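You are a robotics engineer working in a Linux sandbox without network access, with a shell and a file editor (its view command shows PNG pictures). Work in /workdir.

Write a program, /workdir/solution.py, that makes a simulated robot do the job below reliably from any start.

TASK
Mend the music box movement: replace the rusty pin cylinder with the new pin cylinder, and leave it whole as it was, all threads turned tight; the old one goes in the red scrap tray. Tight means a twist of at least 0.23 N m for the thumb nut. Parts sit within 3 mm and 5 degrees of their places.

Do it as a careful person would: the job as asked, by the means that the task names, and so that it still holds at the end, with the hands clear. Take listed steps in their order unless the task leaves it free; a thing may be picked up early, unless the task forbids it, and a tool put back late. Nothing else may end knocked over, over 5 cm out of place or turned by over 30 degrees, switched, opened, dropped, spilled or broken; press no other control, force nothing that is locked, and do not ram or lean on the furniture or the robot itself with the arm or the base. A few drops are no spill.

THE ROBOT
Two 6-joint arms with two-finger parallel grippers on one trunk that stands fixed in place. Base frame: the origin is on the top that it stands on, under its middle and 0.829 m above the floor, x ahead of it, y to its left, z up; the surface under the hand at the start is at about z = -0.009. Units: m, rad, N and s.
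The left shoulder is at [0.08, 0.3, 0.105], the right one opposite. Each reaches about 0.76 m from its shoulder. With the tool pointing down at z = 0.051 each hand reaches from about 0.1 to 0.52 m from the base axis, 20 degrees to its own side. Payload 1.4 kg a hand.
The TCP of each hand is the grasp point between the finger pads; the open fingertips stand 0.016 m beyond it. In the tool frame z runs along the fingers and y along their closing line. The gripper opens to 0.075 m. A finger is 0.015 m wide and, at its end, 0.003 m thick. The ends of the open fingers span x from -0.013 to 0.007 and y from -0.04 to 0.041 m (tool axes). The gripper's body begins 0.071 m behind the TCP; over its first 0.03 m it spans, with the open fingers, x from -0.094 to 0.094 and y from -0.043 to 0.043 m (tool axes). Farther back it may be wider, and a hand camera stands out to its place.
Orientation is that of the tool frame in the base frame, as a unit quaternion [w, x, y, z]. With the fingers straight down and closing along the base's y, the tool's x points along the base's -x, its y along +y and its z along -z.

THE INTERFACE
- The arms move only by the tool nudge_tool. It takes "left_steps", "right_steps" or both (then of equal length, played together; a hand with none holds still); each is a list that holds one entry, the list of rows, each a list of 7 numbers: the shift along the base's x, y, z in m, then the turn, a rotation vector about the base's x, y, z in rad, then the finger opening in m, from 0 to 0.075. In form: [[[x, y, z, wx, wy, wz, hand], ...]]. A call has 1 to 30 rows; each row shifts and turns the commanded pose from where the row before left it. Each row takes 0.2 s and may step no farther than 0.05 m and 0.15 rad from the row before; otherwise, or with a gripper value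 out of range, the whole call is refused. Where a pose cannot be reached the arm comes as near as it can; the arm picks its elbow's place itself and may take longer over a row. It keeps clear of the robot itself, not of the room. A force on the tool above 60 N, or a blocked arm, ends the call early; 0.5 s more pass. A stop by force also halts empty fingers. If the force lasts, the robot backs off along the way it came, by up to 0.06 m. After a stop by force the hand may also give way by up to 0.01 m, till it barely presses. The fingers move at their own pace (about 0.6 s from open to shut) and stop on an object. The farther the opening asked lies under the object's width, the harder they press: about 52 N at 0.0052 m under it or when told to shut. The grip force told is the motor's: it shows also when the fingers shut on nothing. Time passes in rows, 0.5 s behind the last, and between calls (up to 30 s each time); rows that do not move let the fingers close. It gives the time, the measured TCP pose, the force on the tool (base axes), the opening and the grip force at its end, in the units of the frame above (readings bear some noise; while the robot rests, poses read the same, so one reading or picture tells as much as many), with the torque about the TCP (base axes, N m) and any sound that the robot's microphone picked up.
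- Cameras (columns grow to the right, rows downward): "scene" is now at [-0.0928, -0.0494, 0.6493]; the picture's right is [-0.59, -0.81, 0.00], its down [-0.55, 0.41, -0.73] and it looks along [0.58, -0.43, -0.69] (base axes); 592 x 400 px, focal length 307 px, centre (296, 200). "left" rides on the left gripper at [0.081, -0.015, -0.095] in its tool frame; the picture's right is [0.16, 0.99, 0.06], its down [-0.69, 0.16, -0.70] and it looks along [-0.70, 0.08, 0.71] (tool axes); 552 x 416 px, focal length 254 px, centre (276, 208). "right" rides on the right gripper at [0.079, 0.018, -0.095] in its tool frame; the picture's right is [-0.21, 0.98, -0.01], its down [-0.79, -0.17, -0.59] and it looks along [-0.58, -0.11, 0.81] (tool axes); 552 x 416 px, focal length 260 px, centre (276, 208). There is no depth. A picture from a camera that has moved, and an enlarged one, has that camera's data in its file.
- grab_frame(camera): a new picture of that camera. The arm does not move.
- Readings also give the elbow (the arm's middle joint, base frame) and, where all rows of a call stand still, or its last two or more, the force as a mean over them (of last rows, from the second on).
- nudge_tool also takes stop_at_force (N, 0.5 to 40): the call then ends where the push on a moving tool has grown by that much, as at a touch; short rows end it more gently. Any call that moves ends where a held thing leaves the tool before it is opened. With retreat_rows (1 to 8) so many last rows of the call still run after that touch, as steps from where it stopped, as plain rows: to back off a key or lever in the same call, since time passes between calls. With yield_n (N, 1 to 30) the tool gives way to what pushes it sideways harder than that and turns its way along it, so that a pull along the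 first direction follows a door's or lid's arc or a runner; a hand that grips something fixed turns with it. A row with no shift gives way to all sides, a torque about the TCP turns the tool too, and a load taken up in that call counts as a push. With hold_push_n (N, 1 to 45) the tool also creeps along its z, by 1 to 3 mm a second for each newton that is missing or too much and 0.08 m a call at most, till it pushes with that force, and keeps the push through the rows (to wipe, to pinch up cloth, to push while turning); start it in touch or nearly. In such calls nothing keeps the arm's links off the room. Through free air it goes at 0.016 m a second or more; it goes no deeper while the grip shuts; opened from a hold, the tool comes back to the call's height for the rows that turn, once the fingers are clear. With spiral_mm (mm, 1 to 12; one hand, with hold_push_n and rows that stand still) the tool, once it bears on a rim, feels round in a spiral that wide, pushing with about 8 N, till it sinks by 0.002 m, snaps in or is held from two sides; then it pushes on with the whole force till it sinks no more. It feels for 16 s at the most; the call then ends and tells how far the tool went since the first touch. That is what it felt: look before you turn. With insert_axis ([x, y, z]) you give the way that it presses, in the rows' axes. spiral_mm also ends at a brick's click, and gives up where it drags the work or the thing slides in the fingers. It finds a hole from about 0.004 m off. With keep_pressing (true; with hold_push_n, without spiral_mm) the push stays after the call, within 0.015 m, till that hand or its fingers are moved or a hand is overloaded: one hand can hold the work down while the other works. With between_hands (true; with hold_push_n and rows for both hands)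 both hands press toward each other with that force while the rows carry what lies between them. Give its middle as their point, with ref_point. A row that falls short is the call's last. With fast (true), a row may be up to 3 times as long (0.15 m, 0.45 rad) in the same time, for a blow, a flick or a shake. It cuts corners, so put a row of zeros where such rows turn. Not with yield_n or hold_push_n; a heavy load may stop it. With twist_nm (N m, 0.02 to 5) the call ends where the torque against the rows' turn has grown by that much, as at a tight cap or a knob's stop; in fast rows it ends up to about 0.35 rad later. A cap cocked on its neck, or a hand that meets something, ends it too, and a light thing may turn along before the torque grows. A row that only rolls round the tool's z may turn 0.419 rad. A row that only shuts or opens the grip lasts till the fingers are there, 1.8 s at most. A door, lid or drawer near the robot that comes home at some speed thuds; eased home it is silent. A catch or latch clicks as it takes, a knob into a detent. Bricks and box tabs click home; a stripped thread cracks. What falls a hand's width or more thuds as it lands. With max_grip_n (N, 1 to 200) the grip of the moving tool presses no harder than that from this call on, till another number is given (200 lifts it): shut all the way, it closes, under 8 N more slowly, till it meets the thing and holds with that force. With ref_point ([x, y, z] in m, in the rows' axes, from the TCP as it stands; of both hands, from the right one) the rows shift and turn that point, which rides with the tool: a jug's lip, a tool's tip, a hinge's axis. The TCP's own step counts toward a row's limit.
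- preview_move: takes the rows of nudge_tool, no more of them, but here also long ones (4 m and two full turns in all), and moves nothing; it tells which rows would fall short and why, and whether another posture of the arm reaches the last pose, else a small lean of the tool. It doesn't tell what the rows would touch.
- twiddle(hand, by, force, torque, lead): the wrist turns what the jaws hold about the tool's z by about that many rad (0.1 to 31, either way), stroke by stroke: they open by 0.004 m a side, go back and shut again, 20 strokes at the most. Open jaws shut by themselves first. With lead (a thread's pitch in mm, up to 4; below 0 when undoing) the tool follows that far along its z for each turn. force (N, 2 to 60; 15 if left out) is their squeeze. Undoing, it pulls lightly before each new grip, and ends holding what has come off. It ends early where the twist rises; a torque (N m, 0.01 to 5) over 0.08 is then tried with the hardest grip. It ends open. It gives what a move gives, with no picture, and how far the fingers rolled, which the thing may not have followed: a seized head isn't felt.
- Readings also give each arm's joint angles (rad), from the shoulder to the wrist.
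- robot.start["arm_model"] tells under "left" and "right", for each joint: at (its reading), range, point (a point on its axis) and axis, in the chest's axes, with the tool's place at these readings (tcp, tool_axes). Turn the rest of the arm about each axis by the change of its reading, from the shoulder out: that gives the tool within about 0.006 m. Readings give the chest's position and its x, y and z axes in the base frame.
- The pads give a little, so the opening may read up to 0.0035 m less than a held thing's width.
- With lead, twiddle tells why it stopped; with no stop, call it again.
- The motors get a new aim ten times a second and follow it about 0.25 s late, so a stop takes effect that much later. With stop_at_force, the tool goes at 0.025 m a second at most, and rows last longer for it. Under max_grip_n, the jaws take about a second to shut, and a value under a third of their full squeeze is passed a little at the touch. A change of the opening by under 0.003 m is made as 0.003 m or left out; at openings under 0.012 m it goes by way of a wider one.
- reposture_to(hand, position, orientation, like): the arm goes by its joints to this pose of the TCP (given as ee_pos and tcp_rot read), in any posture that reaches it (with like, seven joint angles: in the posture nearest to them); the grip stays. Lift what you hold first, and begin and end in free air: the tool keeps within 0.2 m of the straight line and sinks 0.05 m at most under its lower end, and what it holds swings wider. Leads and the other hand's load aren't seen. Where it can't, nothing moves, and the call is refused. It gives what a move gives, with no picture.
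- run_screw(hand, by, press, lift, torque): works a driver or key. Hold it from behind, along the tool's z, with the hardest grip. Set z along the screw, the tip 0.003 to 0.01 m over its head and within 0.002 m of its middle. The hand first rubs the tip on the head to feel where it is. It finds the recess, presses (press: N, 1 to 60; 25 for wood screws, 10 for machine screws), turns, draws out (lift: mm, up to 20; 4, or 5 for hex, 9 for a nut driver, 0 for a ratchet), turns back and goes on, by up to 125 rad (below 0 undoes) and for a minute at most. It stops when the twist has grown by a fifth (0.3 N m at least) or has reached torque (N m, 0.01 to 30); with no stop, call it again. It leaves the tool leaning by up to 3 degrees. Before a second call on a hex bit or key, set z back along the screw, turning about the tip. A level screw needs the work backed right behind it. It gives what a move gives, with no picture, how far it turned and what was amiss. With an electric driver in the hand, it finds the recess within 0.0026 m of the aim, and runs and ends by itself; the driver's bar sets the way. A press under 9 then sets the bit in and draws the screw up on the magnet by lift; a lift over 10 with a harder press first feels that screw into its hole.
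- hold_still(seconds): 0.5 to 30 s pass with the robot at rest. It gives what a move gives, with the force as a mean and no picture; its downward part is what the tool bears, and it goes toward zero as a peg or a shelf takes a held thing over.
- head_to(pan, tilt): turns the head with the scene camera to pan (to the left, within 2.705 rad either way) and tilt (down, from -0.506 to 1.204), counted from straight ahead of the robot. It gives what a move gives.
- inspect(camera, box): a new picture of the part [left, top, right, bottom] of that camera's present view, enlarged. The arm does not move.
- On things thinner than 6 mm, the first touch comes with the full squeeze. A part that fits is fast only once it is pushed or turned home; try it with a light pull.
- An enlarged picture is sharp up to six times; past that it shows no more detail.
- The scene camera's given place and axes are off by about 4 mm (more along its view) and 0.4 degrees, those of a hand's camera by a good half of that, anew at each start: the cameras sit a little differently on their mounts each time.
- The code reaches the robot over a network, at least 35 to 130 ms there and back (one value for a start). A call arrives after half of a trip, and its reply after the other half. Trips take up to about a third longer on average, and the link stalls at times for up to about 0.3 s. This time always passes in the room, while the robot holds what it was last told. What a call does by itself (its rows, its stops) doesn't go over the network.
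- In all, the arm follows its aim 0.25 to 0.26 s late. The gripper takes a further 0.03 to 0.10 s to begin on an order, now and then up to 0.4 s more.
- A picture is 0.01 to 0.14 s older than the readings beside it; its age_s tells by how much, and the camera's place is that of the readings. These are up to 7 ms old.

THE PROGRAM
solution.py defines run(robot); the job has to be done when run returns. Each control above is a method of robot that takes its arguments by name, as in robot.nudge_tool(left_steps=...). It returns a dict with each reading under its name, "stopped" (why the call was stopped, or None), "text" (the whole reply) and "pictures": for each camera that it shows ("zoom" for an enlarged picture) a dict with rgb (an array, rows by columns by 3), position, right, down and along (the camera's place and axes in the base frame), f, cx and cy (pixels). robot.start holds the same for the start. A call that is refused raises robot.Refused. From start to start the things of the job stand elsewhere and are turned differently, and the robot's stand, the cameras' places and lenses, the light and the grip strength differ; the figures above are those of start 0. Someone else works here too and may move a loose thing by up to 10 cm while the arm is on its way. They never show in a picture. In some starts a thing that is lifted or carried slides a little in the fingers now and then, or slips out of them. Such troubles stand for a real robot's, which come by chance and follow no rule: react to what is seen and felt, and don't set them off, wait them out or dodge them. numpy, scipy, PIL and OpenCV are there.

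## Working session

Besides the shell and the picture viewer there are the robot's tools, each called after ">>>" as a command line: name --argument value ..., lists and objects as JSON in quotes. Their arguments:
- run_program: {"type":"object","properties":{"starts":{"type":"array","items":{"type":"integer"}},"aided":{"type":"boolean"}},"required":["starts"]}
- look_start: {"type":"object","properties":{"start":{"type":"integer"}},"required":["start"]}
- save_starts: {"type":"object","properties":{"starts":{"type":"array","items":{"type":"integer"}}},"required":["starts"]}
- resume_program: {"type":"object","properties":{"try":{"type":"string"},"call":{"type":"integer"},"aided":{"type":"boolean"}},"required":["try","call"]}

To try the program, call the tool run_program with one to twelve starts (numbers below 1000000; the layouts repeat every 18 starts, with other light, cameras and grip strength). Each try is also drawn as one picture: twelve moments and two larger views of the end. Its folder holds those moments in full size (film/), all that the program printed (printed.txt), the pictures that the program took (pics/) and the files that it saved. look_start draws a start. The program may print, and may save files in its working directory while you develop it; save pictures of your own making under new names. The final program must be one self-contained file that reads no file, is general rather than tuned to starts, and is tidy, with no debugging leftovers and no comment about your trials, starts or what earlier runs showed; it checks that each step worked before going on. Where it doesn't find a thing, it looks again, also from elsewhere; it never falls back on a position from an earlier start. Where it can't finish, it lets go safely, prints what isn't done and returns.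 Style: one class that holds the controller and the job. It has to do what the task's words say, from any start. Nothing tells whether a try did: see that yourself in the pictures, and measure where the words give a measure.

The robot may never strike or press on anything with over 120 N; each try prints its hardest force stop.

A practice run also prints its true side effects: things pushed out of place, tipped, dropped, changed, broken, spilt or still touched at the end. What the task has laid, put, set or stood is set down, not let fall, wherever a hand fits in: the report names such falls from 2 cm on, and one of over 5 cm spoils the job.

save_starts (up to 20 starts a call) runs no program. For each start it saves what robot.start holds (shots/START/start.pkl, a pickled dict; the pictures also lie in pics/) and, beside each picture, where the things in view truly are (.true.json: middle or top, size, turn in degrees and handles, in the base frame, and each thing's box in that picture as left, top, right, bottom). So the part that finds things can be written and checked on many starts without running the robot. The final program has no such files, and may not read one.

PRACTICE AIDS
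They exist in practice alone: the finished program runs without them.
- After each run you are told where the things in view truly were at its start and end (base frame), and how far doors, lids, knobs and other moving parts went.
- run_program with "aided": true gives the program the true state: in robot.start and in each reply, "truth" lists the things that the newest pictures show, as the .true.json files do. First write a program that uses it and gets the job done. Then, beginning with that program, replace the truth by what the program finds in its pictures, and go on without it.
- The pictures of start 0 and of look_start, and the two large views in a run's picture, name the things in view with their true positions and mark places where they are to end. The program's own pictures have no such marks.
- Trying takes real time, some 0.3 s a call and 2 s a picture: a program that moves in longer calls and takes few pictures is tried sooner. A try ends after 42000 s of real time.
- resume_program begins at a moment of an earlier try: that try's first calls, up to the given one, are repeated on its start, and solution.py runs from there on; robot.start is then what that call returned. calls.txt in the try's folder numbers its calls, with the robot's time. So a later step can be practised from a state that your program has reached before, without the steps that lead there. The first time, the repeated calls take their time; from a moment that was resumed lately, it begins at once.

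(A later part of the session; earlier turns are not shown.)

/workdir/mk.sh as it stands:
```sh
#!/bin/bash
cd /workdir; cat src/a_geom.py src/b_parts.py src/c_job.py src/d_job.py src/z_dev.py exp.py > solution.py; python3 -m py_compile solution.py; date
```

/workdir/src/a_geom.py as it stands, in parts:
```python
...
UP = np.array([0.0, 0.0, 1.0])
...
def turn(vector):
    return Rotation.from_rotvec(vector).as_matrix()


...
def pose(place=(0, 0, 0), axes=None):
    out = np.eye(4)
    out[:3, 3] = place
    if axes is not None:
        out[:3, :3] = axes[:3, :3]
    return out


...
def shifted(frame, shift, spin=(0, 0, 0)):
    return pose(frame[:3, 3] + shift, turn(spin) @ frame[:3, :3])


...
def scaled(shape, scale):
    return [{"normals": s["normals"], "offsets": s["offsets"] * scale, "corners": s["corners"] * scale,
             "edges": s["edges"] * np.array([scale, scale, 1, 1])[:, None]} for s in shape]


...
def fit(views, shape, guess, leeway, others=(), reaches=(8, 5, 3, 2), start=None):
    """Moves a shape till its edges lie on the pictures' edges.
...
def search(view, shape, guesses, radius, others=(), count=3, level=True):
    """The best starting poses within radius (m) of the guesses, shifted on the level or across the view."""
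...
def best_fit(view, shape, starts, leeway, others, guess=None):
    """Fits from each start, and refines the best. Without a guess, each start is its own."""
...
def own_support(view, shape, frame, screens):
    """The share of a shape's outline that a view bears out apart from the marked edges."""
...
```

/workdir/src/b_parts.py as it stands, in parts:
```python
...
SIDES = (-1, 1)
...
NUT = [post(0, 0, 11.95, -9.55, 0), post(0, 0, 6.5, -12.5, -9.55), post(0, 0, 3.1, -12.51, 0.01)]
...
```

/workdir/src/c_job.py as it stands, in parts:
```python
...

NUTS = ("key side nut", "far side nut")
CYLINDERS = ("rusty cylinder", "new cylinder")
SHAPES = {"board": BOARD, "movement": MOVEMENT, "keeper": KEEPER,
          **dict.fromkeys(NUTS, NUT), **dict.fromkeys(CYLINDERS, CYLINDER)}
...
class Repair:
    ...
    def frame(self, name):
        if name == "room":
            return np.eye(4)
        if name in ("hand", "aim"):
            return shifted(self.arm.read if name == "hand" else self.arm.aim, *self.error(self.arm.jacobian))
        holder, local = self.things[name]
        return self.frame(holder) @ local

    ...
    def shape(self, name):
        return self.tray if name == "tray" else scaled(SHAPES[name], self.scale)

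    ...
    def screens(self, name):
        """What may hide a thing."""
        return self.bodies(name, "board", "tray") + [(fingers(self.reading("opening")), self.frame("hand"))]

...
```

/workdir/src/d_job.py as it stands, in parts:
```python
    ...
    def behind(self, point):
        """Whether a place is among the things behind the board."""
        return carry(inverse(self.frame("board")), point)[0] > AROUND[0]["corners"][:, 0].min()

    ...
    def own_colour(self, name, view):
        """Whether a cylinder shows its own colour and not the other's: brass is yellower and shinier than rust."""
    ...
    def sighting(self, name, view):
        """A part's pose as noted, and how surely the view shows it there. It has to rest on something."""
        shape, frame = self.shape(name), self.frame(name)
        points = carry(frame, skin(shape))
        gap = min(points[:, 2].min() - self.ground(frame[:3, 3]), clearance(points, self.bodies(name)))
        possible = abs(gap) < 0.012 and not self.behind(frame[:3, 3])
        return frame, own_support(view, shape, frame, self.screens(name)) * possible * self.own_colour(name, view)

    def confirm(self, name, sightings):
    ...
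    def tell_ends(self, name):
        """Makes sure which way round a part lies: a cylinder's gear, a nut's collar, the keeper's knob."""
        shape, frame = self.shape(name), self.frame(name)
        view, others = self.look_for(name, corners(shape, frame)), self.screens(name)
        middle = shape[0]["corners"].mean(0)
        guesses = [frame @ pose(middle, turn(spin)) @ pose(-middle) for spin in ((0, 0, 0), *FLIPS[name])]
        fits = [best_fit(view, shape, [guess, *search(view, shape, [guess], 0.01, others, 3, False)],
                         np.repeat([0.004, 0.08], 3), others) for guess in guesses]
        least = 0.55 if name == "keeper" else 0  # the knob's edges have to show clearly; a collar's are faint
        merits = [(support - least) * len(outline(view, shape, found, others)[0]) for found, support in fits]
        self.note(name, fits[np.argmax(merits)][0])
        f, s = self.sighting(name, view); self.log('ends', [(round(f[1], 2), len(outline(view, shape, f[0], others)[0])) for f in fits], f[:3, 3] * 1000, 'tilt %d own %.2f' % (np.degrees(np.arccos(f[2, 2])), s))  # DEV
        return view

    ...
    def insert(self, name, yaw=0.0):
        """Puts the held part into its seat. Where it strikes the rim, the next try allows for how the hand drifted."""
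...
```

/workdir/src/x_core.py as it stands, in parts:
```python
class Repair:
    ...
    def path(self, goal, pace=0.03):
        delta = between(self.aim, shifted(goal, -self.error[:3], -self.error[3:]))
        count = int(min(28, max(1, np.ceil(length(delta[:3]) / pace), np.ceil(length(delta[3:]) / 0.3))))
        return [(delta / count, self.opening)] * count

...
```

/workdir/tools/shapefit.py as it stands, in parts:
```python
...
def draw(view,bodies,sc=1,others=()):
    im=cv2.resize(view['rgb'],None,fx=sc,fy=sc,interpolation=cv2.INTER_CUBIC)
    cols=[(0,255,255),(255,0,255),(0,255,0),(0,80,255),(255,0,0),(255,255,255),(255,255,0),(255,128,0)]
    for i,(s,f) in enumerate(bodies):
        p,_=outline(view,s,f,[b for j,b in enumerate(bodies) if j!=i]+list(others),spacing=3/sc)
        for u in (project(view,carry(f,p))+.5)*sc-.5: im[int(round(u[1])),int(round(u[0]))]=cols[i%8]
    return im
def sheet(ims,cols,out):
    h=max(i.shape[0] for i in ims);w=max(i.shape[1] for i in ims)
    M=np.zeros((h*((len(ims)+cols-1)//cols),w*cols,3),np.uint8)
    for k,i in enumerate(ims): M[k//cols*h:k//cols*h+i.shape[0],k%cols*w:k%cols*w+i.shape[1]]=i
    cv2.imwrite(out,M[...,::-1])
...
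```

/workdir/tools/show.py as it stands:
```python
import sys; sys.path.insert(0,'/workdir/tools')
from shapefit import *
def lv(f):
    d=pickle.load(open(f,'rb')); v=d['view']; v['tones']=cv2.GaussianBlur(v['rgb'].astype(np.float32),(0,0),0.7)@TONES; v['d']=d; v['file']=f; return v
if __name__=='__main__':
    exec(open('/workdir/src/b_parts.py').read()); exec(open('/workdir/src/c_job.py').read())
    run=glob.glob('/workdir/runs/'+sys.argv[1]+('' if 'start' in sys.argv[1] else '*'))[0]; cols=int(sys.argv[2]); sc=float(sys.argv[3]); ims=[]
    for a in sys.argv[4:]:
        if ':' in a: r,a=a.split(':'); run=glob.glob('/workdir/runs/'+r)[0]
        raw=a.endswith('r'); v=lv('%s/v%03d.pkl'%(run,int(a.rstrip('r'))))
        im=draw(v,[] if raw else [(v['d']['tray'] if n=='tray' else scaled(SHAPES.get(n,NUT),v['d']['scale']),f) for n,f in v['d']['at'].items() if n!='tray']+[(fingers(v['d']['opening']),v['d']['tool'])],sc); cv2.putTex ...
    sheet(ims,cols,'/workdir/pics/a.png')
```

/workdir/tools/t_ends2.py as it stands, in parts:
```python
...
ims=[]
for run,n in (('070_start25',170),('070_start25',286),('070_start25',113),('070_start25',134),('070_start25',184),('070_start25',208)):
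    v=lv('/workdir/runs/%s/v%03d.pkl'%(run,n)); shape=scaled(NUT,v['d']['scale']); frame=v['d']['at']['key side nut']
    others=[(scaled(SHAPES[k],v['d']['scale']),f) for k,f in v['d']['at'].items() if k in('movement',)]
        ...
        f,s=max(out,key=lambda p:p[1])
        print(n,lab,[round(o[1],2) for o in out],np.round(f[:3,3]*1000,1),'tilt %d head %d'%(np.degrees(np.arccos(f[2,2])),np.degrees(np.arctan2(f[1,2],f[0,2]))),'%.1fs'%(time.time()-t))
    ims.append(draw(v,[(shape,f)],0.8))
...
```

```bash
cd /workdir && cat > tools/t_ends3.py <<'E'
import sys,time; sys.path.insert(0,'/workdir/tools')
from show import *
exec(open('/workdir/src/b_parts.py').read()); exec(open('/workdir/src/c_job.py').read())
ims=[]
rng=np.random.default_rng(0)
for run,n in (('070_start25',170),):
    v=lv('/workdir/runs/%s/v%03d.pkl'%(run,n)); shape=scaled(NUT,v['d']['scale']); frame=v['d']['at']['key side nut']
    print(v['d']['scale'], v['camera'][:3,3], v['d']['at']['board'][:3,3], v['f'])
    res=[]
    for i in range(150):
        g=shifted(frame,rng.normal(0,1,3)*[.0015,.0015,.004],rng.normal(0,.06,3))
        res.append(fit([v],shape,g,np.repeat([0.004,0.08],3),[],(12,8,5,3,2)))
    res.sort(key=lambda p:-p[1])
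    for f,s in res[:12]: print(round(s,2),np.round(f[:3,3]*1000,1),'tilt %d head %d'%(np.degrees(np.arccos(f[2,2])),np.degrees(np.arctan2(f[1,2],f[0,2]))))
    ims+= [draw(v,[(shape,res[0][0])],1.2),draw(v,[(shape,frame)],1.2)]
    for s in search(v,shape,[frame],0.01,[],6,False): print(np.round((s-frame)[:3,3]*1000,1), fit([v],shape,s,np.repeat([0.004,0.08],3),[],(8,5,3))[1], fit([v],shape,s,np.repeat([0.004,0.08],3),[],(16,12,8,5,3))[1])
sheet(ims,2,'/workdir/pics/a.png')
E
python3 tools/t_ends3.py
```

```text
1.0148342977370302 [ 0.15 -0.22  0.21] [ 0.29 -0.28  0.  ] 1503.6
0.64 [ 215.7 -211.7   17.7] tilt 89 head -45
0.64 [ 215.7 -211.7   17.7] tilt 89 head -45
0.64 [ 215.7 -211.7   17.9] tilt 89 head -45
0.64 [ 215.7 -211.7   17.8] tilt 89 head -45
0.63 [ 215.6 -211.8   17.4] tilt 89 head -46
0.62 [ 215.7 -211.7   17.8] tilt 89 head -45
0.62 [ 216.2 -211.4   16.8] tilt 89 head -45
0.62 [ 216.1 -211.4   17.2] tilt 89 head -45
0.61 [ 215.9 -211.7   16.9] tilt 89 head -46
0.61 [ 216.2 -211.5   16.4] tilt 89 head -45
0.61 [ 216.2 -211.4   17. ] tilt 89 head -45
0.58 [ 216.1 -211.2   18.4] tilt 89 head -45
[-1.2 -1.6 -1.3] 0.46043290355810845 0.45490925442676866
[-0.7 -0.9 -0.8] 0.4607990242135147 0.458827443596385
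[-0.2 -0.6 -0.3] 0.4439699800274371 0.45592264202270033
[-1.6 -2.2 -1.8] 0.4262853852273404 0.45419656170939193
[0.4 0.1 0.3] 0.41959248451960024 0.4246110887629835
[1.  0.8 1. ] 0.404546762397817 0.4044534706194282
```

View /workdir/pics/a.png

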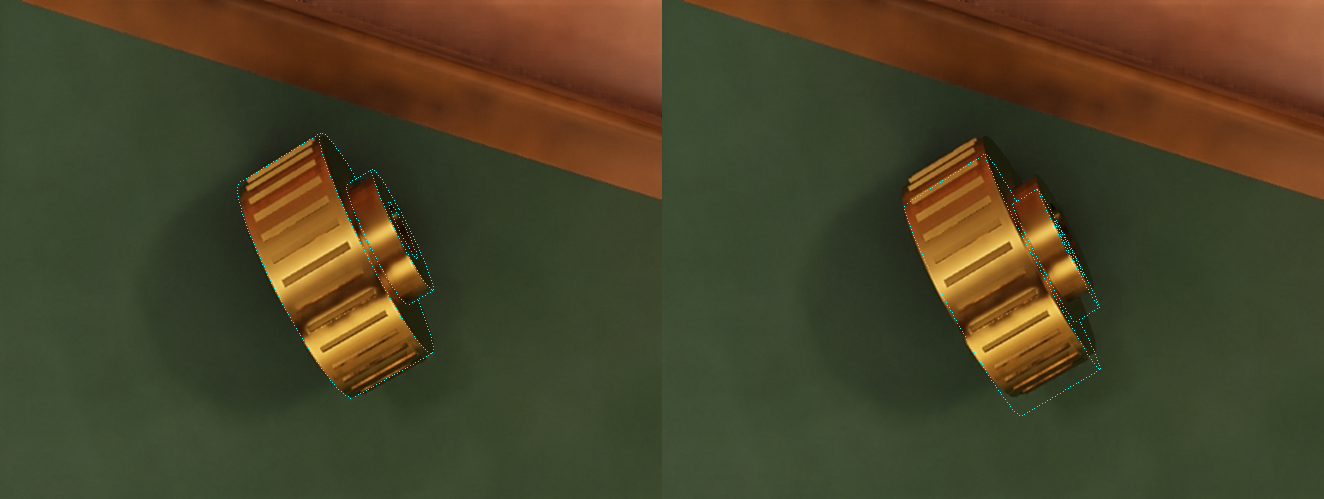

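```bash
cd /workdir && grep -n "def level" -A14 src/c_job.py; grep -n "def measure" -A40 src/c_job.py; cat > tools/t_ends2.py <<'E'
import sys,time; sys.path.insert(0,'/workdir/tools')
from show import *
exec(open('/workdir/src/b_parts.py').read()); exec(open('/workdir/src/c_job.py').read())
for run,n in (('070_start25',170),('070_start25',172),('070_start25',286),('070_start25',288),('070_start25',113),('070_start25',134),('070_start25',184),('070_start25',208)):
    v=lv('/workdir/runs/%s/v%03d.pkl'%(run,n)); shape=scaled(NUT,v['d']['scale']); frame=v['d']['at']['key side nut']
    others=[(scaled(SHAPES[k],v['d']['scale']),f) for k,f in v['d']['at'].items() if k in('movement',)]
    mid=shape[0]['corners'].mean(0)
    for lab,spins in (('old',[np.zeros(3)]),('7',0.08*np.r_[[np.zeros(3)],np.eye(3),-np.eye(3)])):
        t=time.time(); out=[]
        for spin in ((0,0,0),(np.pi,0,0)):
            g=frame@pose(mid,turn(spin))@pose(-mid)
            f,s=best_fit(v,shape,[g,*search(v,shape,[shifted(g,0,y) for y in spins],0.01,others,3,False)],np.repeat([0.004,.08],3),others)
            out.append((f,s))
        f,s=max(out,key=lambda p:p[1])
        print(n,lab,[round(o[1],2) for o in out],np.round(f[:3,3]*1000,1),'tilt %d head %d'%(np.degrees(np.arccos(f[2,2])),np.degrees(np.arctan2(f[1,2],f[0,2]))),'%.1fs'%(time.time()-t))
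E
python3 tools/t_ends2.py
```

```text
295:    def level(self, name):
296-        """A part's pose, taken as level unless it clearly leans."""
297-        frame = self.frame(name)
298-        return frame if frame[2, 2] < 0.99 and self.holder(name) == "room" else flat(frame[:3, 3], yaw_of(frame))
299-
300-    def stance(self, name, spin=(0, 0, 0)):
301-        """The pose of a part that is turned like this and rests on the ground at the origin."""
302-        frame = pose(axes=turn(spin))
303-        return shifted(frame, -corners(self.shape(name), frame)[:, 2].min() * UP)
304-
305-    def height(self, name):
306-        """How far a part is over its seat."""
307-        return self.frame(name)[2, 3] - self.seat(name)[2, 3]
308-
309-    def misfit(self, name, target):
413:    def measure(self, name, view=None, shift=0.002, lean=0.002, yaw=0.02):
414-        """Corrects a part's pose from a picture. Tells how well it showed, or 0 if it did not."""
415-        own = view is None
416-        view = view or self.look(corners(self.shape(name), self.frame(name)), 0.004 + 3 * shift)
417-        if name in NUTS:
418-            lean, yaw = (lean, 0.001) if abs(self.frame(name)[2, 2]) > 0.85 else (0.12, 0.12)
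419-        found, support = self.match(view, name, [shift, shift, min(shift, 0.003), lean, lean, yaw])
420-        if support < SEEN - 0.06 * (name in NUTS and found[2, 2] < 0.5):  # a fallen nut shows its collar, but faintly
421-            return 0.0
422-        if own and self.holder(name) == "movement":
423-            slide = between(self.frame(name), found)[:3] * [1, 1, 0]
424-            self.note("movement", shifted(self.frame("movement"), slide))
425-        self.note(name, found)
426-        return support
427-
428-    # ------------------------------------------------------------ finding
429-
430-    def find_mat(self):
431-        for side in (-0.15, 0.25, -0.5):
432-            self.face(np.array([0.33, side, 0]))
433-            mats = [patch for patch in patches(self.scene, green(cv2.blur(self.scene["rgb"], (3, 3))), self.mat)
434-                    if 0.1 < patch[1] < 0.3 and 0.15 < patch[2] < 0.6 and length(patch[0][:2, 3]) < 0.65]
435-            if mats:
436-                return max(mats, key=lambda patch: patch[3])[0]
437-        raise RuntimeError("the repair board is not in sight")
438-
439-    def find_movement(self):
440-        """Finds the movement on the mat with the head's camera, and its size from the height that it seems to have."""
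441-        mat, shape = self.find_mat(), self.shape("movement")
442-        for name in self.things:
443-            if self.holder(name) == "movement":
444-                shape = shape + placed(self.shape(name), self.things[name][1])
445-        leeway = [0.02, 0.02, 0.03, 0.005, 0.005, 0.1]
446-        spots = [mat @ pose((x, y, 0)) for x in (-0.05, 0.05) for y in np.arange(-2, 3) * 0.1]
447-        for yaws in (np.arange(-3, 4) * 0.1, np.arange(63) * 0.1):
448-            view = self.look(carry(mat, oblong(-0.13, 0.2, -0.26, 0.26, 0)), scene=True)
449-            starts = search(view, shape, [spot @ flat(0, yaw) for spot in spots for yaw in yaws], 0.06, count=6)
450-            found, support = best_fit(view, shape, starts, leeway, ())
451-            self.log('scene movement', found[:3, 3] * 1000, round(support, 2))  # DEV
452-            view = self.look(corners(shape, found), 0.015, scene=True)
453-            eye = view["camera"][:3, 3]
170 old [0.45, 0.43] [ 216.  -212.4   18.7] tilt 85 head -46 0.1s
170 7 [0.64, 0.54] [ 215.7 -211.7   17.6] tilt 89 head -45 0.1s
172 old [0.47, 0.44] [ 216.1 -212.2   19.2] tilt 85 head -47 0.1s
172 7 [0.65, 0.54] [ 215.9 -211.5   17.9] tilt 89 head -45 0.1s
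286 old [0.44, 0.44] [ 216.8 -212.4   16.5] tilt 85 head -46 0.1s
286 7 [0.65, 0.45] [ 215.9 -211.8   17.9] tilt 89 head -46 0.2s
288 old [0.46, 0.41] [ 215.8 -212.3   20.4] tilt 84 head -47 0.1s
288 7 [0.46, 0.53] [ 209.  -204.5   18.1] tilt 90 head 134 0.2s
113 old [0.7, 0.43] [ 233.3 -214.6   16.2] tilt 89 head 150 0.1s
113 7 [0.7, 0.41] [ 233.3 -214.6   16.1] tilt 89 head 150 0.1s
134 old [0.64, 0.75] [ 252.4 -187.3   13.8] tilt 0 head -136 0.1s
134 7 [0.65, 0.75] [ 252.4 -187.3   13.8] tilt 0 head -136 0.2s
184 old [0.47, 0.59] [ 280.8 -208.5   35.1] tilt 64 head -2 0.1s
184 7 [0.47, 0.56] [ 279.3 -214.3   40.6] tilt 62 head -2 0.2s
208 old [0.46, 0.46] [ 279.  -209.9   39. ] tilt 68 head -1 0.1s
208 7 [0.46, 0.58] [ 281.  -206.6   34.7] tilt 64 head -1 0.1s
```

```bash
cd /workdir && sed -i 's/0.01,others,3,False/0.01,others,3 if lab=="old" else 8,False/' tools/t_ends2.py && python3 tools/t_ends2.py; grep -n "def match" -A14 src/c_job.py
```

```text
170 old [0.45, 0.43] [ 216.  -212.4   18.7] tilt 85 head -46 0.2s
170 7 [0.64, 0.54] [ 215.7 -211.7   17.6] tilt 89 head -45 0.3s
172 old [0.47, 0.44] [ 216.1 -212.2   19.2] tilt 85 head -47 0.1s
172 7 [0.65, 0.54] [ 215.9 -211.5   17.9] tilt 89 head -45 0.3s
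286 old [0.44, 0.44] [ 216.8 -212.4   16.5] tilt 85 head -46 0.1s
286 7 [0.65, 0.55] [ 215.9 -211.8   17.9] tilt 89 head -46 0.3s
288 old [0.46, 0.41] [ 215.8 -212.3   20.4] tilt 84 head -47 0.1s
288 7 [0.64, 0.53] [ 215.8 -211.5   17.9] tilt 89 head -46 0.3s
113 old [0.7, 0.43] [ 233.3 -214.6   16.2] tilt 89 head 150 0.2s
113 7 [0.7, 0.41] [ 233.3 -214.6   16.1] tilt 89 head 150 0.3s
134 old [0.64, 0.75] [ 252.4 -187.3   13.8] tilt 0 head -136 0.2s
134 7 [0.65, 0.75] [ 252.4 -187.3   13.8] tilt 0 head -136 0.3s
184 old [0.47, 0.59] [ 280.8 -208.5   35.1] tilt 64 head -2 0.1s
184 7 [0.47, 0.57] [ 280.9 -206.7   35.2] tilt 63 head -2 0.3s
208 old [0.46, 0.46] [ 279.  -209.9   39. ] tilt 68 head -1 0.2s
208 7 [0.46, 0.57] [ 281.3 -199.7   34.7] tilt 64 head -1 0.3s
365:    def match(self, view, name, leeway):
366-        """The pose near the known one at which the view shows a thing best, and how well it shows there."""
367-        shape, known = self.shape(name), self.frame(name)
368-        ray = unit(known[:3, 3] - view["camera"][:3, 3])
369-        found, support = known, 0.0
370-        for share in (1, 0.4, 0.25):
371-            spins = np.linspace(-1, 1, 5 + 2 * int(share * leeway[5] / 0.08)) if leeway[5] > 0.04 else [0]
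372-            self.note(name, found)
373-            others, starts = self.screens(name), [found]
374-            for depth in np.arange(-2, 3) * share * leeway[2]:
375-                guesses = [shifted(found, depth * ray, share * spin * leeway[5] * UP) for spin in spins]
376-                starts += search(view, shape, guesses, 3 * share * leeway[0], others, 2, False)
377-            found, support = max((found, support), best_fit(view, shape, starts, leeway, others, known), key=second)
378-            if not 0.3 < support < SEEN + 0.12:
379-                break
```

```bash
cd /workdir && python3 - <<'E'
import sys; sys.path.insert(0,'tools'); from ed import *
sub('d_job.py','''        fits = [best_fit(view, shape, [guess, *search(view, shape, [guess], 0.01, others, 3, False)],
                         np.repeat([0.004, 0.08], 3), others) for guess in guesses]
''','''        wobbles, fits = [0 * UP] + [0.08 * side * axis for side in SIDES for axis in np.eye(3) if name in NUTS], []
        for guess in guesses:
            near = [shifted(guess, 0, wobble) for wobble in wobbles]
            starts = [guess, *search(view, shape, near, 0.01, others, 2 + len(near), False)]
            fits.append(best_fit(view, shape, starts, np.repeat([0.004, 0.08], 3), others))
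''')
sub('d_job.py','''        possible = abs(gap) < 0.012 and not self.behind(frame[:3, 3])
        return frame, own_support(view, shape, frame, self.screens(name)) * possible * self.own_colour(name, view)
''','''        possible = abs(gap) < 0.012 and not self.behind(frame[:3, 3]) and self.own_colour(name, view)
        propped = name in NUTS and 0.2 < abs(frame[2, 2]) < 0.97  # a nut mostly lies on a face or on its rim
        return frame, own_support(view, shape, frame, self.screens(name)) * possible * (0.88 if propped else 1)
''')
E
./mk.sh; cat exp.py; cat fl
```

```text
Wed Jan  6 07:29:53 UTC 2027

class Flipper(Dev):
    def find(self,name):
        try: super().find(name)
        finally:
            f=self.frame(name); self.log('FOUND',name,self.n,f[:3,3]*1000,'tilt %d'%np.degrees(np.arccos(np.clip(f[2,2],-1,1)))); self.tell(('nut',))
    def pick_up(self,name,grip):
        if grip is not None: G=self.level(name)@grip; self.log('GRIP',self.n,self.arm.side,'lean %d'%np.degrees(np.arcsin(G[2,0])),'head %d'%np.degrees(yaw_of(G)))
        super().pick_up(name,grip)
    def again(self,name):
        self.fetch(name); self.park(name)
    def overturn(self,name):
        b=self.frame('board'); bodies=self.obstacles(name); z=self.frame(name)[2,2]
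        if z<-.5: return True
        grip=self.plan_grip(name,leans=[-.7,.7] if z>.5 else [-2.1,2.1,-1.8,1.8,-1.55,1.55])[1]
        if grip is None: self.log('NO DROP'); return
        self.pick_up(name,grip); grip=inverse(self.things[name][1]); pivot=grip[:3,1]
        lean=np.arctan2(np.cross(grip[:3,2],pivot)[2],-grip[2,2]); stance=self.stance(name,(lean+np.sign(lean)*.76)*pivot)
        for _ in range(600):
            spot=carry(b,(self.rng.uniform(-.07,.07),self.rng.uniform(-.1,.15),0))
            if clearance(spot[None]+.01*UP,bodies)<(.028 if z>.5 else .018): continue
            T=flat(spot,self.rng.uniform(0,6.28))@stance; H=T@grip
            if self.reaches(H) and clearance(carry(H,hand_skin(.04,.008)),bodies)>.006 and abs(self.roll(H))<1.6: break
        else: self.log('NO DROP'); self.park(name); return
        self.travel(shifted(H,.016*UP)); self.go(shifted(H,-.004*UP),pace=.004); self.touch_down(.02); self.let_go(name,'room'); self.log('DROP',self.n,spot*1000)
        raise LookupError('turned')
def run(robot):
    j=Flipper(robot); j.rng=np.random.default_rng(int(abs(robot.start['right_ee_pos'][0])*1e5+abs(robot.start['left_ee_pos'][2])*1e7))
    import io,contextlib
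    try:
        j.survey(); y=j.first_yaw; name=NUTS[0]
        with contextlib.redirect_stdout(io.StringIO()):
            for target in ():
                j.first_yaw=target
                for n in NUTS[::-1]: j.carry_out(j.straighten_by,n); j.log('YAW',j.n,np.degrees([yaw_of(j.frame('movement'))-y])); j.tell(('movement','board','nut'))
            j.carry_out(j.lay_aside,name)
            for k in range(2):
                j.mark(j.overturn,name)
                if not j.carry_out(j.overturn,name): break
                j.mark(j.again,name); j.carry_out(j.again,name)
        j.tell()
    except RuntimeError as e: print('SKIP',e); j.log('SKIP',e)
    finally: j.withdraw(); j.finish()
#!/bin/bash
for d in runs/$1_*; do s=$(basename $d); echo "== $s"; ./lg $s | grep -E "^(TRUE thumb|DROP|NO DROP|FOUND|GRIP|SKIP|Lookup|=====)|out of reach" | sed -E 's/key side nut ?//; s/TRUE thumb [^;]*; thumb /T/; s/ y-?[0-9]+//; s/FOUND ([0-9]+) \[.*\] tilt/F\1 t/; s/LookupError: //; s/the is not where it was/NW/; s/the fingers do not get round the/BLOCKED/; s/ right//; s/^ (#[0-9]+).*out of reach.*/\1OOR/; s/===== 0 (\w+).*/\n\1:/; s/DROP ([0-9]+).*/D/; s/^turned//' | tr '\n' ' ' | sed -E 's/(overturn|again):/\n&/g' | tr -s ' '; echo; done
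```

>>> run_program --starts '[25,43,26,31,33,36]' --aided true

```text
start 25: the program ran to its end; ended at 620 s after 329 calls; force stops 0; side effects: none; picture: runs/071_start25/film.png
truly, at the start (base frame, m): new pin cylinder middle [0.335, -0.4, 0.03], turned -92.0 degrees; bearing keeper middle [0.343, -0.2, 0.064], turned -92.0 degrees; thumb nut middle [0.336, -0.137, 0.065], turned -171.0 degrees; thumb nut middle [0.333, -0.263, 0.065], turned -92.0 degrees; rusty pin cylinder middle [0.334, -0.2, 0.05], turned -92.0 degrees; hot roller middle [0.363, 0.298, 0.03], turned 106.0 degrees; hair dryer switch middle [0.344, 0.232, 0.047], turned to -0.0 degrees (shut 0.0, open 50.0); nail lamp button middle [0.52, -0.311, 0.108], slid to -0.0 (shut 0.0, open 0.003); cleaner start button middle [0.429, 0.376, 0.025], slid to -0.0 (shut 0.0, open 0.003); nail lamp middle [0.502, -0.256, 0.052], turned -92.0 degrees; music box movement middle [0.329, -0.2, 0.039], turned -92.0 degrees; hair dryer middle [0.325, 0.199, 0.035], turned -92.0 degrees; repair board middle [0.291, -0.28, 0.017], turned -92.0 degrees; roller heater lid middle [0.514, 0.179, 0.101], turned to -0.0 degrees (shut 0.0, open 95.0); ultrasonic cleaner lid middle [0.502, 0.424, 0.099], turned to -0.0 degrees (shut 0.0, open 100.0); hair dryer cord middle [0.566, 0.324, 0.055]
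truly, at the end (base frame, m): new pin cylinder middle [0.335, -0.401, 0.03], turned -92.0 degrees; bearing keeper middle [0.344, -0.201, 0.064], turned -92.0 degrees; thumb nut middle [0.336, -0.139, 0.065], turned -171.0 degrees; thumb nut middle [0.216, -0.197, 0.013], turned 76.0 degrees; rusty pin cylinder middle [0.334, -0.201, 0.05], turned -92.0 degrees; red scrap tray top [0.24, -0.395, 0.011], turned -92.0 degrees; hot roller middle [0.363, 0.298, 0.03], turned 106.0 degrees; hair dryer switch middle [0.344, 0.232, 0.047], turned to -0.0 degrees (shut 0.0, open 50.0); cleaner start button middle [0.429, 0.376, 0.025], slid to -0.0 (shut 0.0, open 0.003); repair board middle [0.291, -0.28, 0.017], turned -92.0 degrees; music box movement middle [0.328, -0.201, 0.039], turned -92.0 degrees; hair dryer middle [0.325, 0.199, 0.035], turned -92.0 degrees; roller heater lid middle [0.514, 0.179, 0.101], turned to -0.0 degrees (shut 0.0, open 95.0); ultrasonic cleaner lid middle [0.502, 0.424, 0.099], turned to -0.0 degrees (shut 0.0, open 100.0); red scrap tray middle [0.24, -0.395, 0.015], turned -92.0 degrees; hair dryer cord middle [0.566, 0.324, 0.055]
truly, parts that move: hair dryer switch turns from 0 (shut) to 50 (open) degrees: -0 at the start, -0 to -0 on the way, -0 at the end; nail lamp button slides from 0 (shut) to 3 (open) mm: -0 at the start, -0 to -0 on the way, -0 at the end; cleaner start button slides from 0 (shut) to 3 (open) mm: -0 at the start, -0 to -0 on the way, -0 at the end; roller heater lid turns from 0 (shut) to 95 (open) degrees: -0 at the start, -0 to -0 on the way, -0 at the end; ultrasonic cleaner lid turns from 0 (shut) to 100 (open) degrees: -0 at the start, -0 to -0 on the way, -0 at the end; wax heat dial turns from 0 (shut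) to 140 (open) degrees: 0 at the start, 0 to 0 on the way, 0 at the end; curling wand switch turns from 0 (shut) to 50 (open) degrees: -0 at the start, -0 to -0 on the way, -0 at the end

start 43: the program ran to its end; ended at 836 s after 434 calls; force stops 0; side effects: none; picture: runs/071_start43/film.png
truly, at the start (base frame, m): new pin cylinder middle [0.335, -0.4, 0.03], turned -92.0 degrees; bearing keeper middle [0.343, -0.2, 0.064], turned -92.0 degrees; thumb nut middle [0.336, -0.137, 0.065], turned -171.0 degrees; thumb nut middle [0.333, -0.263, 0.065], turned -92.0 degrees; rusty pin cylinder middle [0.334, -0.2, 0.05], turned -92.0 degrees; hot roller middle [0.363, 0.298, 0.03], turned 106.0 degrees; hair dryer switch middle [0.344, 0.232, 0.047], turned to -0.0 degrees (shut 0.0, open 50.0); nail lamp button middle [0.52, -0.311, 0.108], slid to -0.0 (shut 0.0, open 0.003); cleaner start button middle [0.429, 0.376, 0.025], slid to -0.0 (shut 0.0, open 0.003); hair dryer middle [0.325, 0.199, 0.035], turned -92.0 degrees; nail lamp middle [0.502, -0.256, 0.052], turned -92.0 degrees; music box movement middle [0.329, -0.2, 0.039], turned -92.0 degrees; repair board middle [0.291, -0.28, 0.017], turned -92.0 degrees; roller heater lid middle [0.514, 0.179, 0.101], turned to -0.0 degrees (shut 0.0, open 95.0); ultrasonic cleaner lid middle [0.502, 0.424, 0.099], turned to -0.0 degrees (shut 0.0, open 100.0); hair dryer cord middle [0.566, 0.324, 0.055]
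truly, at the end (base frame, m): new pin cylinder middle [0.336, -0.401, 0.03], turned -92.0 degrees; bearing keeper middle [0.343, -0.202, 0.064], turned -90.0 degrees; thumb nut middle [0.333, -0.139, 0.065], turned -169.0 degrees; thumb nut middle [0.221, -0.2, 0.013], turned -151.0 degrees; rusty pin cylinder middle [0.334, -0.202, 0.05], turned -90.0 degrees; red scrap tray top [0.239, -0.396, 0.011], turned -90.0 degrees; hot roller middle [0.363, 0.298, 0.03], turned 106.0 degrees; hair dryer switch middle [0.344, 0.232, 0.047], turned to -0.0 degrees (shut 0.0, open 50.0); cleaner start button middle [0.429, 0.376, 0.025], slid to -0.0 (shut 0.0, open 0.003); repair board middle [0.292, -0.28, 0.017], turned -92.0 degrees; hair dryer middle [0.325, 0.199, 0.035], turned -92.0 degrees; music box movement middle [0.328, -0.202, 0.039], turned -90.0 degrees; roller heater lid middle [0.514, 0.179, 0.101], turned to -0.0 degrees (shut 0.0, open 95.0); ultrasonic cleaner lid middle [0.502, 0.424, 0.099], turned to -0.0 degrees (shut 0.0, open 100.0); hair dryer cord middle [0.566, 0.324, 0.055]; ultrasonic cleaner middle [0.498, 0.424, 0.047], turned -92.0 degrees
truly, parts that move: hair dryer switch turns from 0 (shut) to 50 (open) degrees: -0 at the start, -0 to -0 on the way, -0 at the end; nail lamp button slides from 0 (shut) to 3 (open) mm: -0 at the start, -0 to -0 on the way, -0 at the end; cleaner start button slides from 0 (shut) to 3 (open) mm: -0 at the start, -0 to -0 on the way, -0 at the end; roller heater lid turns from 0 (shut) to 95 (open) degrees: -0 at the start, -0 to -0 on the way, -0 at the end; ultrasonic cleaner lid turns from 0 (shut) to 100 (open) degrees: -0 at the start, -0 to -0 on the way, -0 at the end; wax heat dial turns from 0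 (shut) to 140 (open) degrees: 0 at the start, 0 to 0 on the way, 0 at the end

start 26: the program ran to its end; ended at 608 s after 303 calls; force stops 0; side effects: none; picture: runs/071_start26/film.png
truly, at the start (base frame, m): new pin cylinder middle [0.423, -0.278, 0.027], turned -76.0 degrees; bearing keeper middle [0.387, -0.098, 0.061], turned -77.0 degrees; thumb nut middle [0.364, -0.039, 0.064], turned 22.0 degrees; thumb nut middle [0.392, -0.162, 0.064], turned -101.0 degrees; rusty pin cylinder middle [0.378, -0.1, 0.047], turned -77.0 degrees; red scrap tray top [0.33, -0.299, 0.008], turned -76.0 degrees; roller heater lid middle [0.437, 0.328, 0.098], turned to -0.0 degrees (shut 0.0, open 95.0); roller heater switch middle [0.388, 0.238, 0.025], turned to -0.0 degrees (shut 0.0, open 50.0); roller heater middle [0.438, 0.328, 0.032], turned -76.0 degrees; red scrap tray middle [0.33, -0.299, 0.012], turned -76.0 degrees; hair dryer switch middle [0.259, 0.333, 0.044], turned to -0.0 degrees (shut 0.0, open 50.0); repair board middle [0.348, -0.174, 0.014], turned -76.0 degrees; curling wand switch middle [0.377, -0.455, 0.041], turned to -0.0 degrees (shut 0.0, open 50.0); hot roller middle [0.252, 0.39, 0.027], turned 104.0 degrees; hair dryer middle [0.25, 0.296, 0.032], turned -76.0 degrees; hair dryer cord middle [0.448, 0.481, 0.052]
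truly, at the end (base frame, m): new pin cylinder middle [0.423, -0.278, 0.027], turned -76.0 degrees; bearing keeper middle [0.39, -0.098, 0.061], turned -77.0 degrees; thumb nut middle [0.367, -0.038, 0.064], turned 27.0 degrees; thumb nut middle [0.274, -0.025, 0.01], turned -81.0 degrees; rusty pin cylinder middle [0.381, -0.1, 0.047], turned -77.0 degrees; red scrap tray top [0.33, -0.298, 0.008], turned -76.0 degrees; roller heater lid middle [0.437, 0.328, 0.098], turned to -0.0 degrees (shut 0.0, open 95.0); roller heater switch middle [0.388, 0.238, 0.025], turned to -0.0 degrees (shut 0.0, open 50.0); roller heater middle [0.438, 0.328, 0.032], turned -76.0 degrees; red scrap tray middle [0.33, -0.298, 0.012], turned -76.0 degrees; hair dryer switch middle [0.259, 0.333, 0.044], turned to -0.0 degrees (shut 0.0, open 50.0); repair board middle [0.349, -0.173, 0.014], turned -76.0 degrees; curling wand switch middle [0.377, -0.455, 0.041], turned to -0.0 degrees (shut 0.0, open 50.0); roller heater cord middle [0.533, 0.429, 0.078]; hot roller middle [0.252, 0.39, 0.027], turned 104.0 degrees; hair dryer middle [0.25, 0.296, 0.032], turned -76.0 degrees
truly, parts that move: roller heater lid turns from 0 (shut) to 95 (open) degrees: -0 at the start, -0 to -0 on the way, -0 at the end; roller heater switch turns from 0 (shut) to 50 (open) degrees: -0 at the start, -0 to -0 on the way, -0 at the end; hair dryer switch turns from 0 (shut) to 50 (open) degrees: -0 at the start, -0 to -0 on the way, -0 at the end; curling wand switch turns from 0 (shut) to 50 (open) degrees: -0 at the start, -0 to -0 on the way, -0 at the end; nail lamp button slides from 0 (shut) to 3 (open) mm: -0 at the start, -0 to -0 on the way, -0 at the end; wax heat dial turns from 0 (shut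) to 140 (open) degrees: 0 at the start, 0 to 0 on the way, 0 at the end

start 31: the program ran to its end; ended at 535 s after 296 calls; force stops 0; side effects: none; picture: runs/071_start31/film.png
truly, at the start (base frame, m): new pin cylinder middle [0.299, -0.428, 0.024], turned -97.0 degrees; bearing keeper middle [0.326, -0.235, 0.056], turned -97.0 degrees; thumb nut middle [0.325, -0.173, 0.057], turned -97.0 degrees; thumb nut middle [0.31, -0.294, 0.058], turned 51.0 degrees; rusty pin cylinder middle [0.317, -0.234, 0.043], turned -97.0 degrees; hair dryer switch middle [0.371, 0.197, 0.042], turned to -0.0 degrees (shut 0.0, open 50.0); hot roller middle [0.386, 0.253, 0.024], turned 83.0 degrees; nail lamp button middle [0.493, -0.361, 0.103], slid to -0.0 (shut 0.0, open 0.003); hair dryer middle [0.35, 0.167, 0.03], turned -97.0 degrees; nail lamp middle [0.48, -0.304, 0.047], turned -97.0 degrees; music box movement middle [0.312, -0.233, 0.032], turned -97.0 degrees; cleaner start button middle [0.471, 0.332, 0.019], slid to -0.0 (shut 0.0, open 0.003); roller heater lid middle [0.535, 0.127, 0.096], turned to -0.0 degrees (shut 0.0, open 95.0); repair board middle [0.268, -0.307, 0.011], turned -97.0 degrees; roller heater switch middle [0.457, 0.062, 0.022], turned to -0.0 degrees (shut 0.0, open 50.0); roller heater middle [0.536, 0.127, 0.029], turned -97.0 degrees
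truly, at the end (base frame, m): new pin cylinder middle [0.299, -0.428, 0.024], turned -97.0 degrees; bearing keeper middle [0.326, -0.236, 0.056], turned -97.0 degrees; thumb nut middle [0.325, -0.174, 0.057], turned -97.0 degrees; thumb nut middle [0.25, -0.141, 0.007], turned 109.0 degrees; rusty pin cylinder middle [0.317, -0.235, 0.043], turned -97.0 degrees; hair dryer switch middle [0.371, 0.197, 0.042], turned to -0.0 degrees (shut 0.0, open 50.0); hot roller middle [0.386, 0.253, 0.024], turned 83.0 degrees; hair dryer middle [0.35, 0.167, 0.03], turned -97.0 degrees; music box movement middle [0.312, -0.234, 0.032], turned -97.0 degrees; repair board middle [0.268, -0.307, 0.011], turned -97.0 degrees; cleaner start button middle [0.471, 0.332, 0.019], slid to -0.0 (shut 0.0, open 0.003); roller heater lid middle [0.535, 0.127, 0.096], turned to -0.0 degrees (shut 0.0, open 95.0); nail lamp button middle [0.493, -0.361, 0.103], slid to -0.0 (shut 0.0, open 0.003); roller heater switch middle [0.457, 0.062, 0.022], turned to -0.0 degrees (shut 0.0, open 50.0); roller heater middle [0.536, 0.127, 0.029], turned -97.0 degrees; nail lamp middle [0.48, -0.304, 0.047], turned -97.0 degrees
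truly, parts that move: hair dryer switch turns from 0 (shut) to 50 (open) degrees: -0 at the start, -0 to -0 on the way, -0 at the end; nail lamp button slides from 0 (shut) to 3 (open) mm: -0 at the start, -0 to -0 on the way, -0 at the end; cleaner start button slides from 0 (shut) to 3 (open) mm: -0 at the start, -0 to -0 on the way, -0 at the end; roller heater lid turns from 0 (shut) to 95 (open) degrees: -0 at the start, -0 to -0 on the way, -0 at the end; roller heater switch turns from 0 (shut) to 50 (open) degrees: -0 at the start, -0 to -0 on the way, -0 at the end; wax heat dial turns from 0 (shut) to 140 (open) degrees: 0 at the start, 0 to 0 on the way, 0 at the end; ultrasonic cleaner lid turns from 0 (shut) to 100 (open) degrees: -0 at the start, -0 to -0 on the way, -0 at the end; curling wand switch turns from 0 (shut) to 50 (open) degrees: -0 at the start, -0 to -0 on the way, -0 at the end

start 33: the program ran to its end; ended at 703 s after 369 calls; force stops 0; side effects: none; picture: runs/071_start33/film.png
truly, at the start (base frame, m): new pin cylinder middle [0.41, -0.32, 0.031], turned -79.0 degrees; bearing keeper middle [0.365, -0.144, 0.065], turned -76.0 degrees; thumb nut middle [0.341, -0.084, 0.068], turned 107.0 degrees; thumb nut middle [0.371, -0.209, 0.066], turned -76.0 degrees; rusty pin cylinder middle [0.356, -0.146, 0.051], turned -76.0 degrees; red scrap tray top [0.314, -0.336, 0.012], turned -79.0 degrees; roller heater lid middle [0.451, 0.287, 0.101], turned to -0.0 degrees (shut 0.0, open 95.0); roller heater middle [0.452, 0.288, 0.035], turned -79.0 degrees; roller heater switch middle [0.398, 0.2, 0.028], turned to -0.0 degrees (shut 0.0, open 50.0); red scrap tray middle [0.314, -0.336, 0.016],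 turned -79.0 degrees; hair dryer switch middle [0.273, 0.3, 0.047], turned to -0.0 degrees (shut 0.0, open 50.0); repair board middle [0.338, -0.21, 0.017], turned -79.0 degrees; hot roller middle [0.269, 0.358, 0.03], turned 101.0 degrees; hair dryer cord middle [0.47, 0.44, 0.055]; music box movement middle [0.351, -0.147, 0.04], turned -76.0 degrees; hair dryer middle [0.263, 0.265, 0.036], turned -79.0 degrees
truly, at the end (base frame, m): new pin cylinder middle [0.411, -0.32, 0.031], turned -79.0 degrees; bearing keeper middle [0.365, -0.145, 0.065], turned -77.0 degrees; thumb nut middle [0.342, -0.085, 0.068], turned 108.0 degrees; thumb nut middle [0.249, -0.055, 0.014], turned 60.0 degrees; rusty pin cylinder middle [0.356, -0.147, 0.051], turned -77.0 degrees; red scrap tray top [0.314, -0.337, 0.012], turned -79.0 degrees; roller heater lid middle [0.451, 0.287, 0.101], turned to -0.0 degrees (shut 0.0, open 95.0); roller heater middle [0.452, 0.288, 0.035], turned -79.0 degrees; red scrap tray middle [0.314, -0.337, 0.016], turned -79.0 degrees; roller heater switch middle [0.398, 0.2, 0.028], turned to -0.0 degrees (shut 0.0, open 50.0); hair dryer switch middle [0.273, 0.3, 0.047], turned to -0.0 degrees (shut 0.0, open 50.0); repair board middle [0.339, -0.21, 0.017], turned -79.0 degrees; hot roller middle [0.269, 0.358, 0.03], turned 101.0 degrees; hair dryer cord middle [0.47, 0.44, 0.055]; music box movement middle [0.351, -0.149, 0.04], turned -77.0 degrees; hair dryer middle [0.263, 0.265, 0.036], turned -79.0 degrees
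truly, parts that move: roller heater lid turns from 0 (shut) to 95 (open) degrees: -0 at the start, -0 to -0 on the way, -0 at the end; roller heater switch turns from 0 (shut) to 50 (open) degrees: -0 at the start, -0 to -0 on the way, -0 at the end; hair dryer switch turns from 0 (shut) to 50 (open) degrees: -0 at the start, -0 to -0 on the way, -0 at the end; cleaner start button slides from 0 (shut) to 3 (open) mm: -0 at the start, -0 to -0 on the way, -0 at the end; nail lamp button slides from 0 (shut) to 3 (open) mm: -0 at the start, -0 to -0 on the way, -0 at the end; wax heat dial turns from 0 (shut) to 140 (open) degrees: 0 at the start, 0 to 0 on the way, 0 at the end

start 36: the program ran to its end; ended at 602 s after 334 calls; force stops 0; side effects: none; picture: runs/071_start36/film.png
truly, at the start (base frame, m): new pin cylinder middle [0.328, -0.382, 0.022], turned -93.0 degrees; bearing keeper middle [0.32, -0.17, 0.056], turned -82.0 degrees; thumb nut middle [0.302, -0.108, 0.058], turned 149.0 degrees; thumb nut middle [0.32, -0.234, 0.057], turned -82.0 degrees; rusty pin cylinder middle [0.311, -0.171, 0.042], turned -82.0 degrees; hair dryer switch middle [0.348, 0.252, 0.038], turned to -0.0 degrees (shut 0.0, open 50.0); hot roller middle [0.358, 0.309, 0.021], turned 87.0 degrees; nail lamp button middle [0.514, -0.295, 0.1], slid to -0.0 (shut 0.0, open 0.003); hair dryer middle [0.329, 0.22, 0.026], turned -93.0 degrees; cleaner start button middle [0.437, 0.395, 0.016], slid to -0.0 (shut 0.0, open 0.003); nail lamp middle [0.497, -0.239, 0.043], turned -93.0 degrees; roller heater lid middle [0.517, 0.196, 0.092], turned to -0.0 degrees (shut 0.0, open 95.0); repair board middle [0.286, -0.258, 0.008], turned -93.0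 degrees; music box movement middle [0.305, -0.172, 0.03], turned -82.0 degrees; ultrasonic cleaner lid middle [0.511, 0.441, 0.09], turned to -0.0 degrees (shut 0.0, open 100.0); roller heater middle [0.518, 0.196, 0.026], turned -93.0 degrees
truly, at the end (base frame, m): new pin cylinder middle [0.328, -0.382, 0.022], turned -93.0 degrees; bearing keeper middle [0.32, -0.17, 0.056], turned -82.0 degrees; thumb nut middle [0.302, -0.108, 0.058], turned 149.0 degrees; thumb nut middle [0.293, -0.291, 0.005], turned -77.0 degrees; rusty pin cylinder middle [0.311, -0.171, 0.042], turned -82.0 degrees; red scrap tray top [0.231, -0.374, 0.002], turned -93.0 degrees; hair dryer switch middle [0.348, 0.252, 0.038], turned to -0.0 degrees (shut 0.0, open 50.0); hot roller middle [0.358, 0.309, 0.021], turned 87.0 degrees; hair dryer middle [0.329, 0.22, 0.026], turned -93.0 degrees; repair board middle [0.286, -0.258, 0.008], turned -93.0 degrees; cleaner start button middle [0.437, 0.395, 0.016], slid to -0.0 (shut 0.0, open 0.003); roller heater lid middle [0.517, 0.196, 0.092], turned to -0.0 degrees (shut 0.0, open 95.0); music box movement middle [0.306, -0.172, 0.03], turned -82.0 degrees; red scrap tray middle [0.231, -0.374, 0.006], turned -93.0 degrees; ultrasonic cleaner lid middle [0.511, 0.441, 0.09], turned to -0.0 degrees (shut 0.0, open 100.0); roller heater middle [0.518, 0.196, 0.026], turned -93.0 degrees
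truly, parts that move: hair dryer switch turns from 0 (shut) to 50 (open) degrees: -0 at the start, -0 to -0 on the way, -0 at the end; nail lamp button slides from 0 (shut) to 3 (open) mm: -0 at the start, -0 to -0 on the way, -0 at the end; cleaner start button slides from 0 (shut) to 3 (open) mm: -0 at the start, -0 to -0 on the way, -0 at the end; roller heater lid turns from 0 (shut) to 95 (open) degrees: -0 at the start, -0 to -0 on the way, -0 at the end; ultrasonic cleaner lid turns from 0 (shut) to 100 (open) degrees: -0 at the start, -0 to -0 on the way, -0 at the end; wax heat dial turns from 0 (shut) to 140 (open) degrees: 0 at the start, 0 to 0 on the way, 0 at the end; curling wand switch turns from 0 (shut) to 50 (open) degrees: -0 at the start, -0 to -0 on the way, -0 at the end; roller heater switch turns from 0 (shut) to 50 (open) degrees: -0 at the start, -0 to -0 on the way, -0 at the end
```

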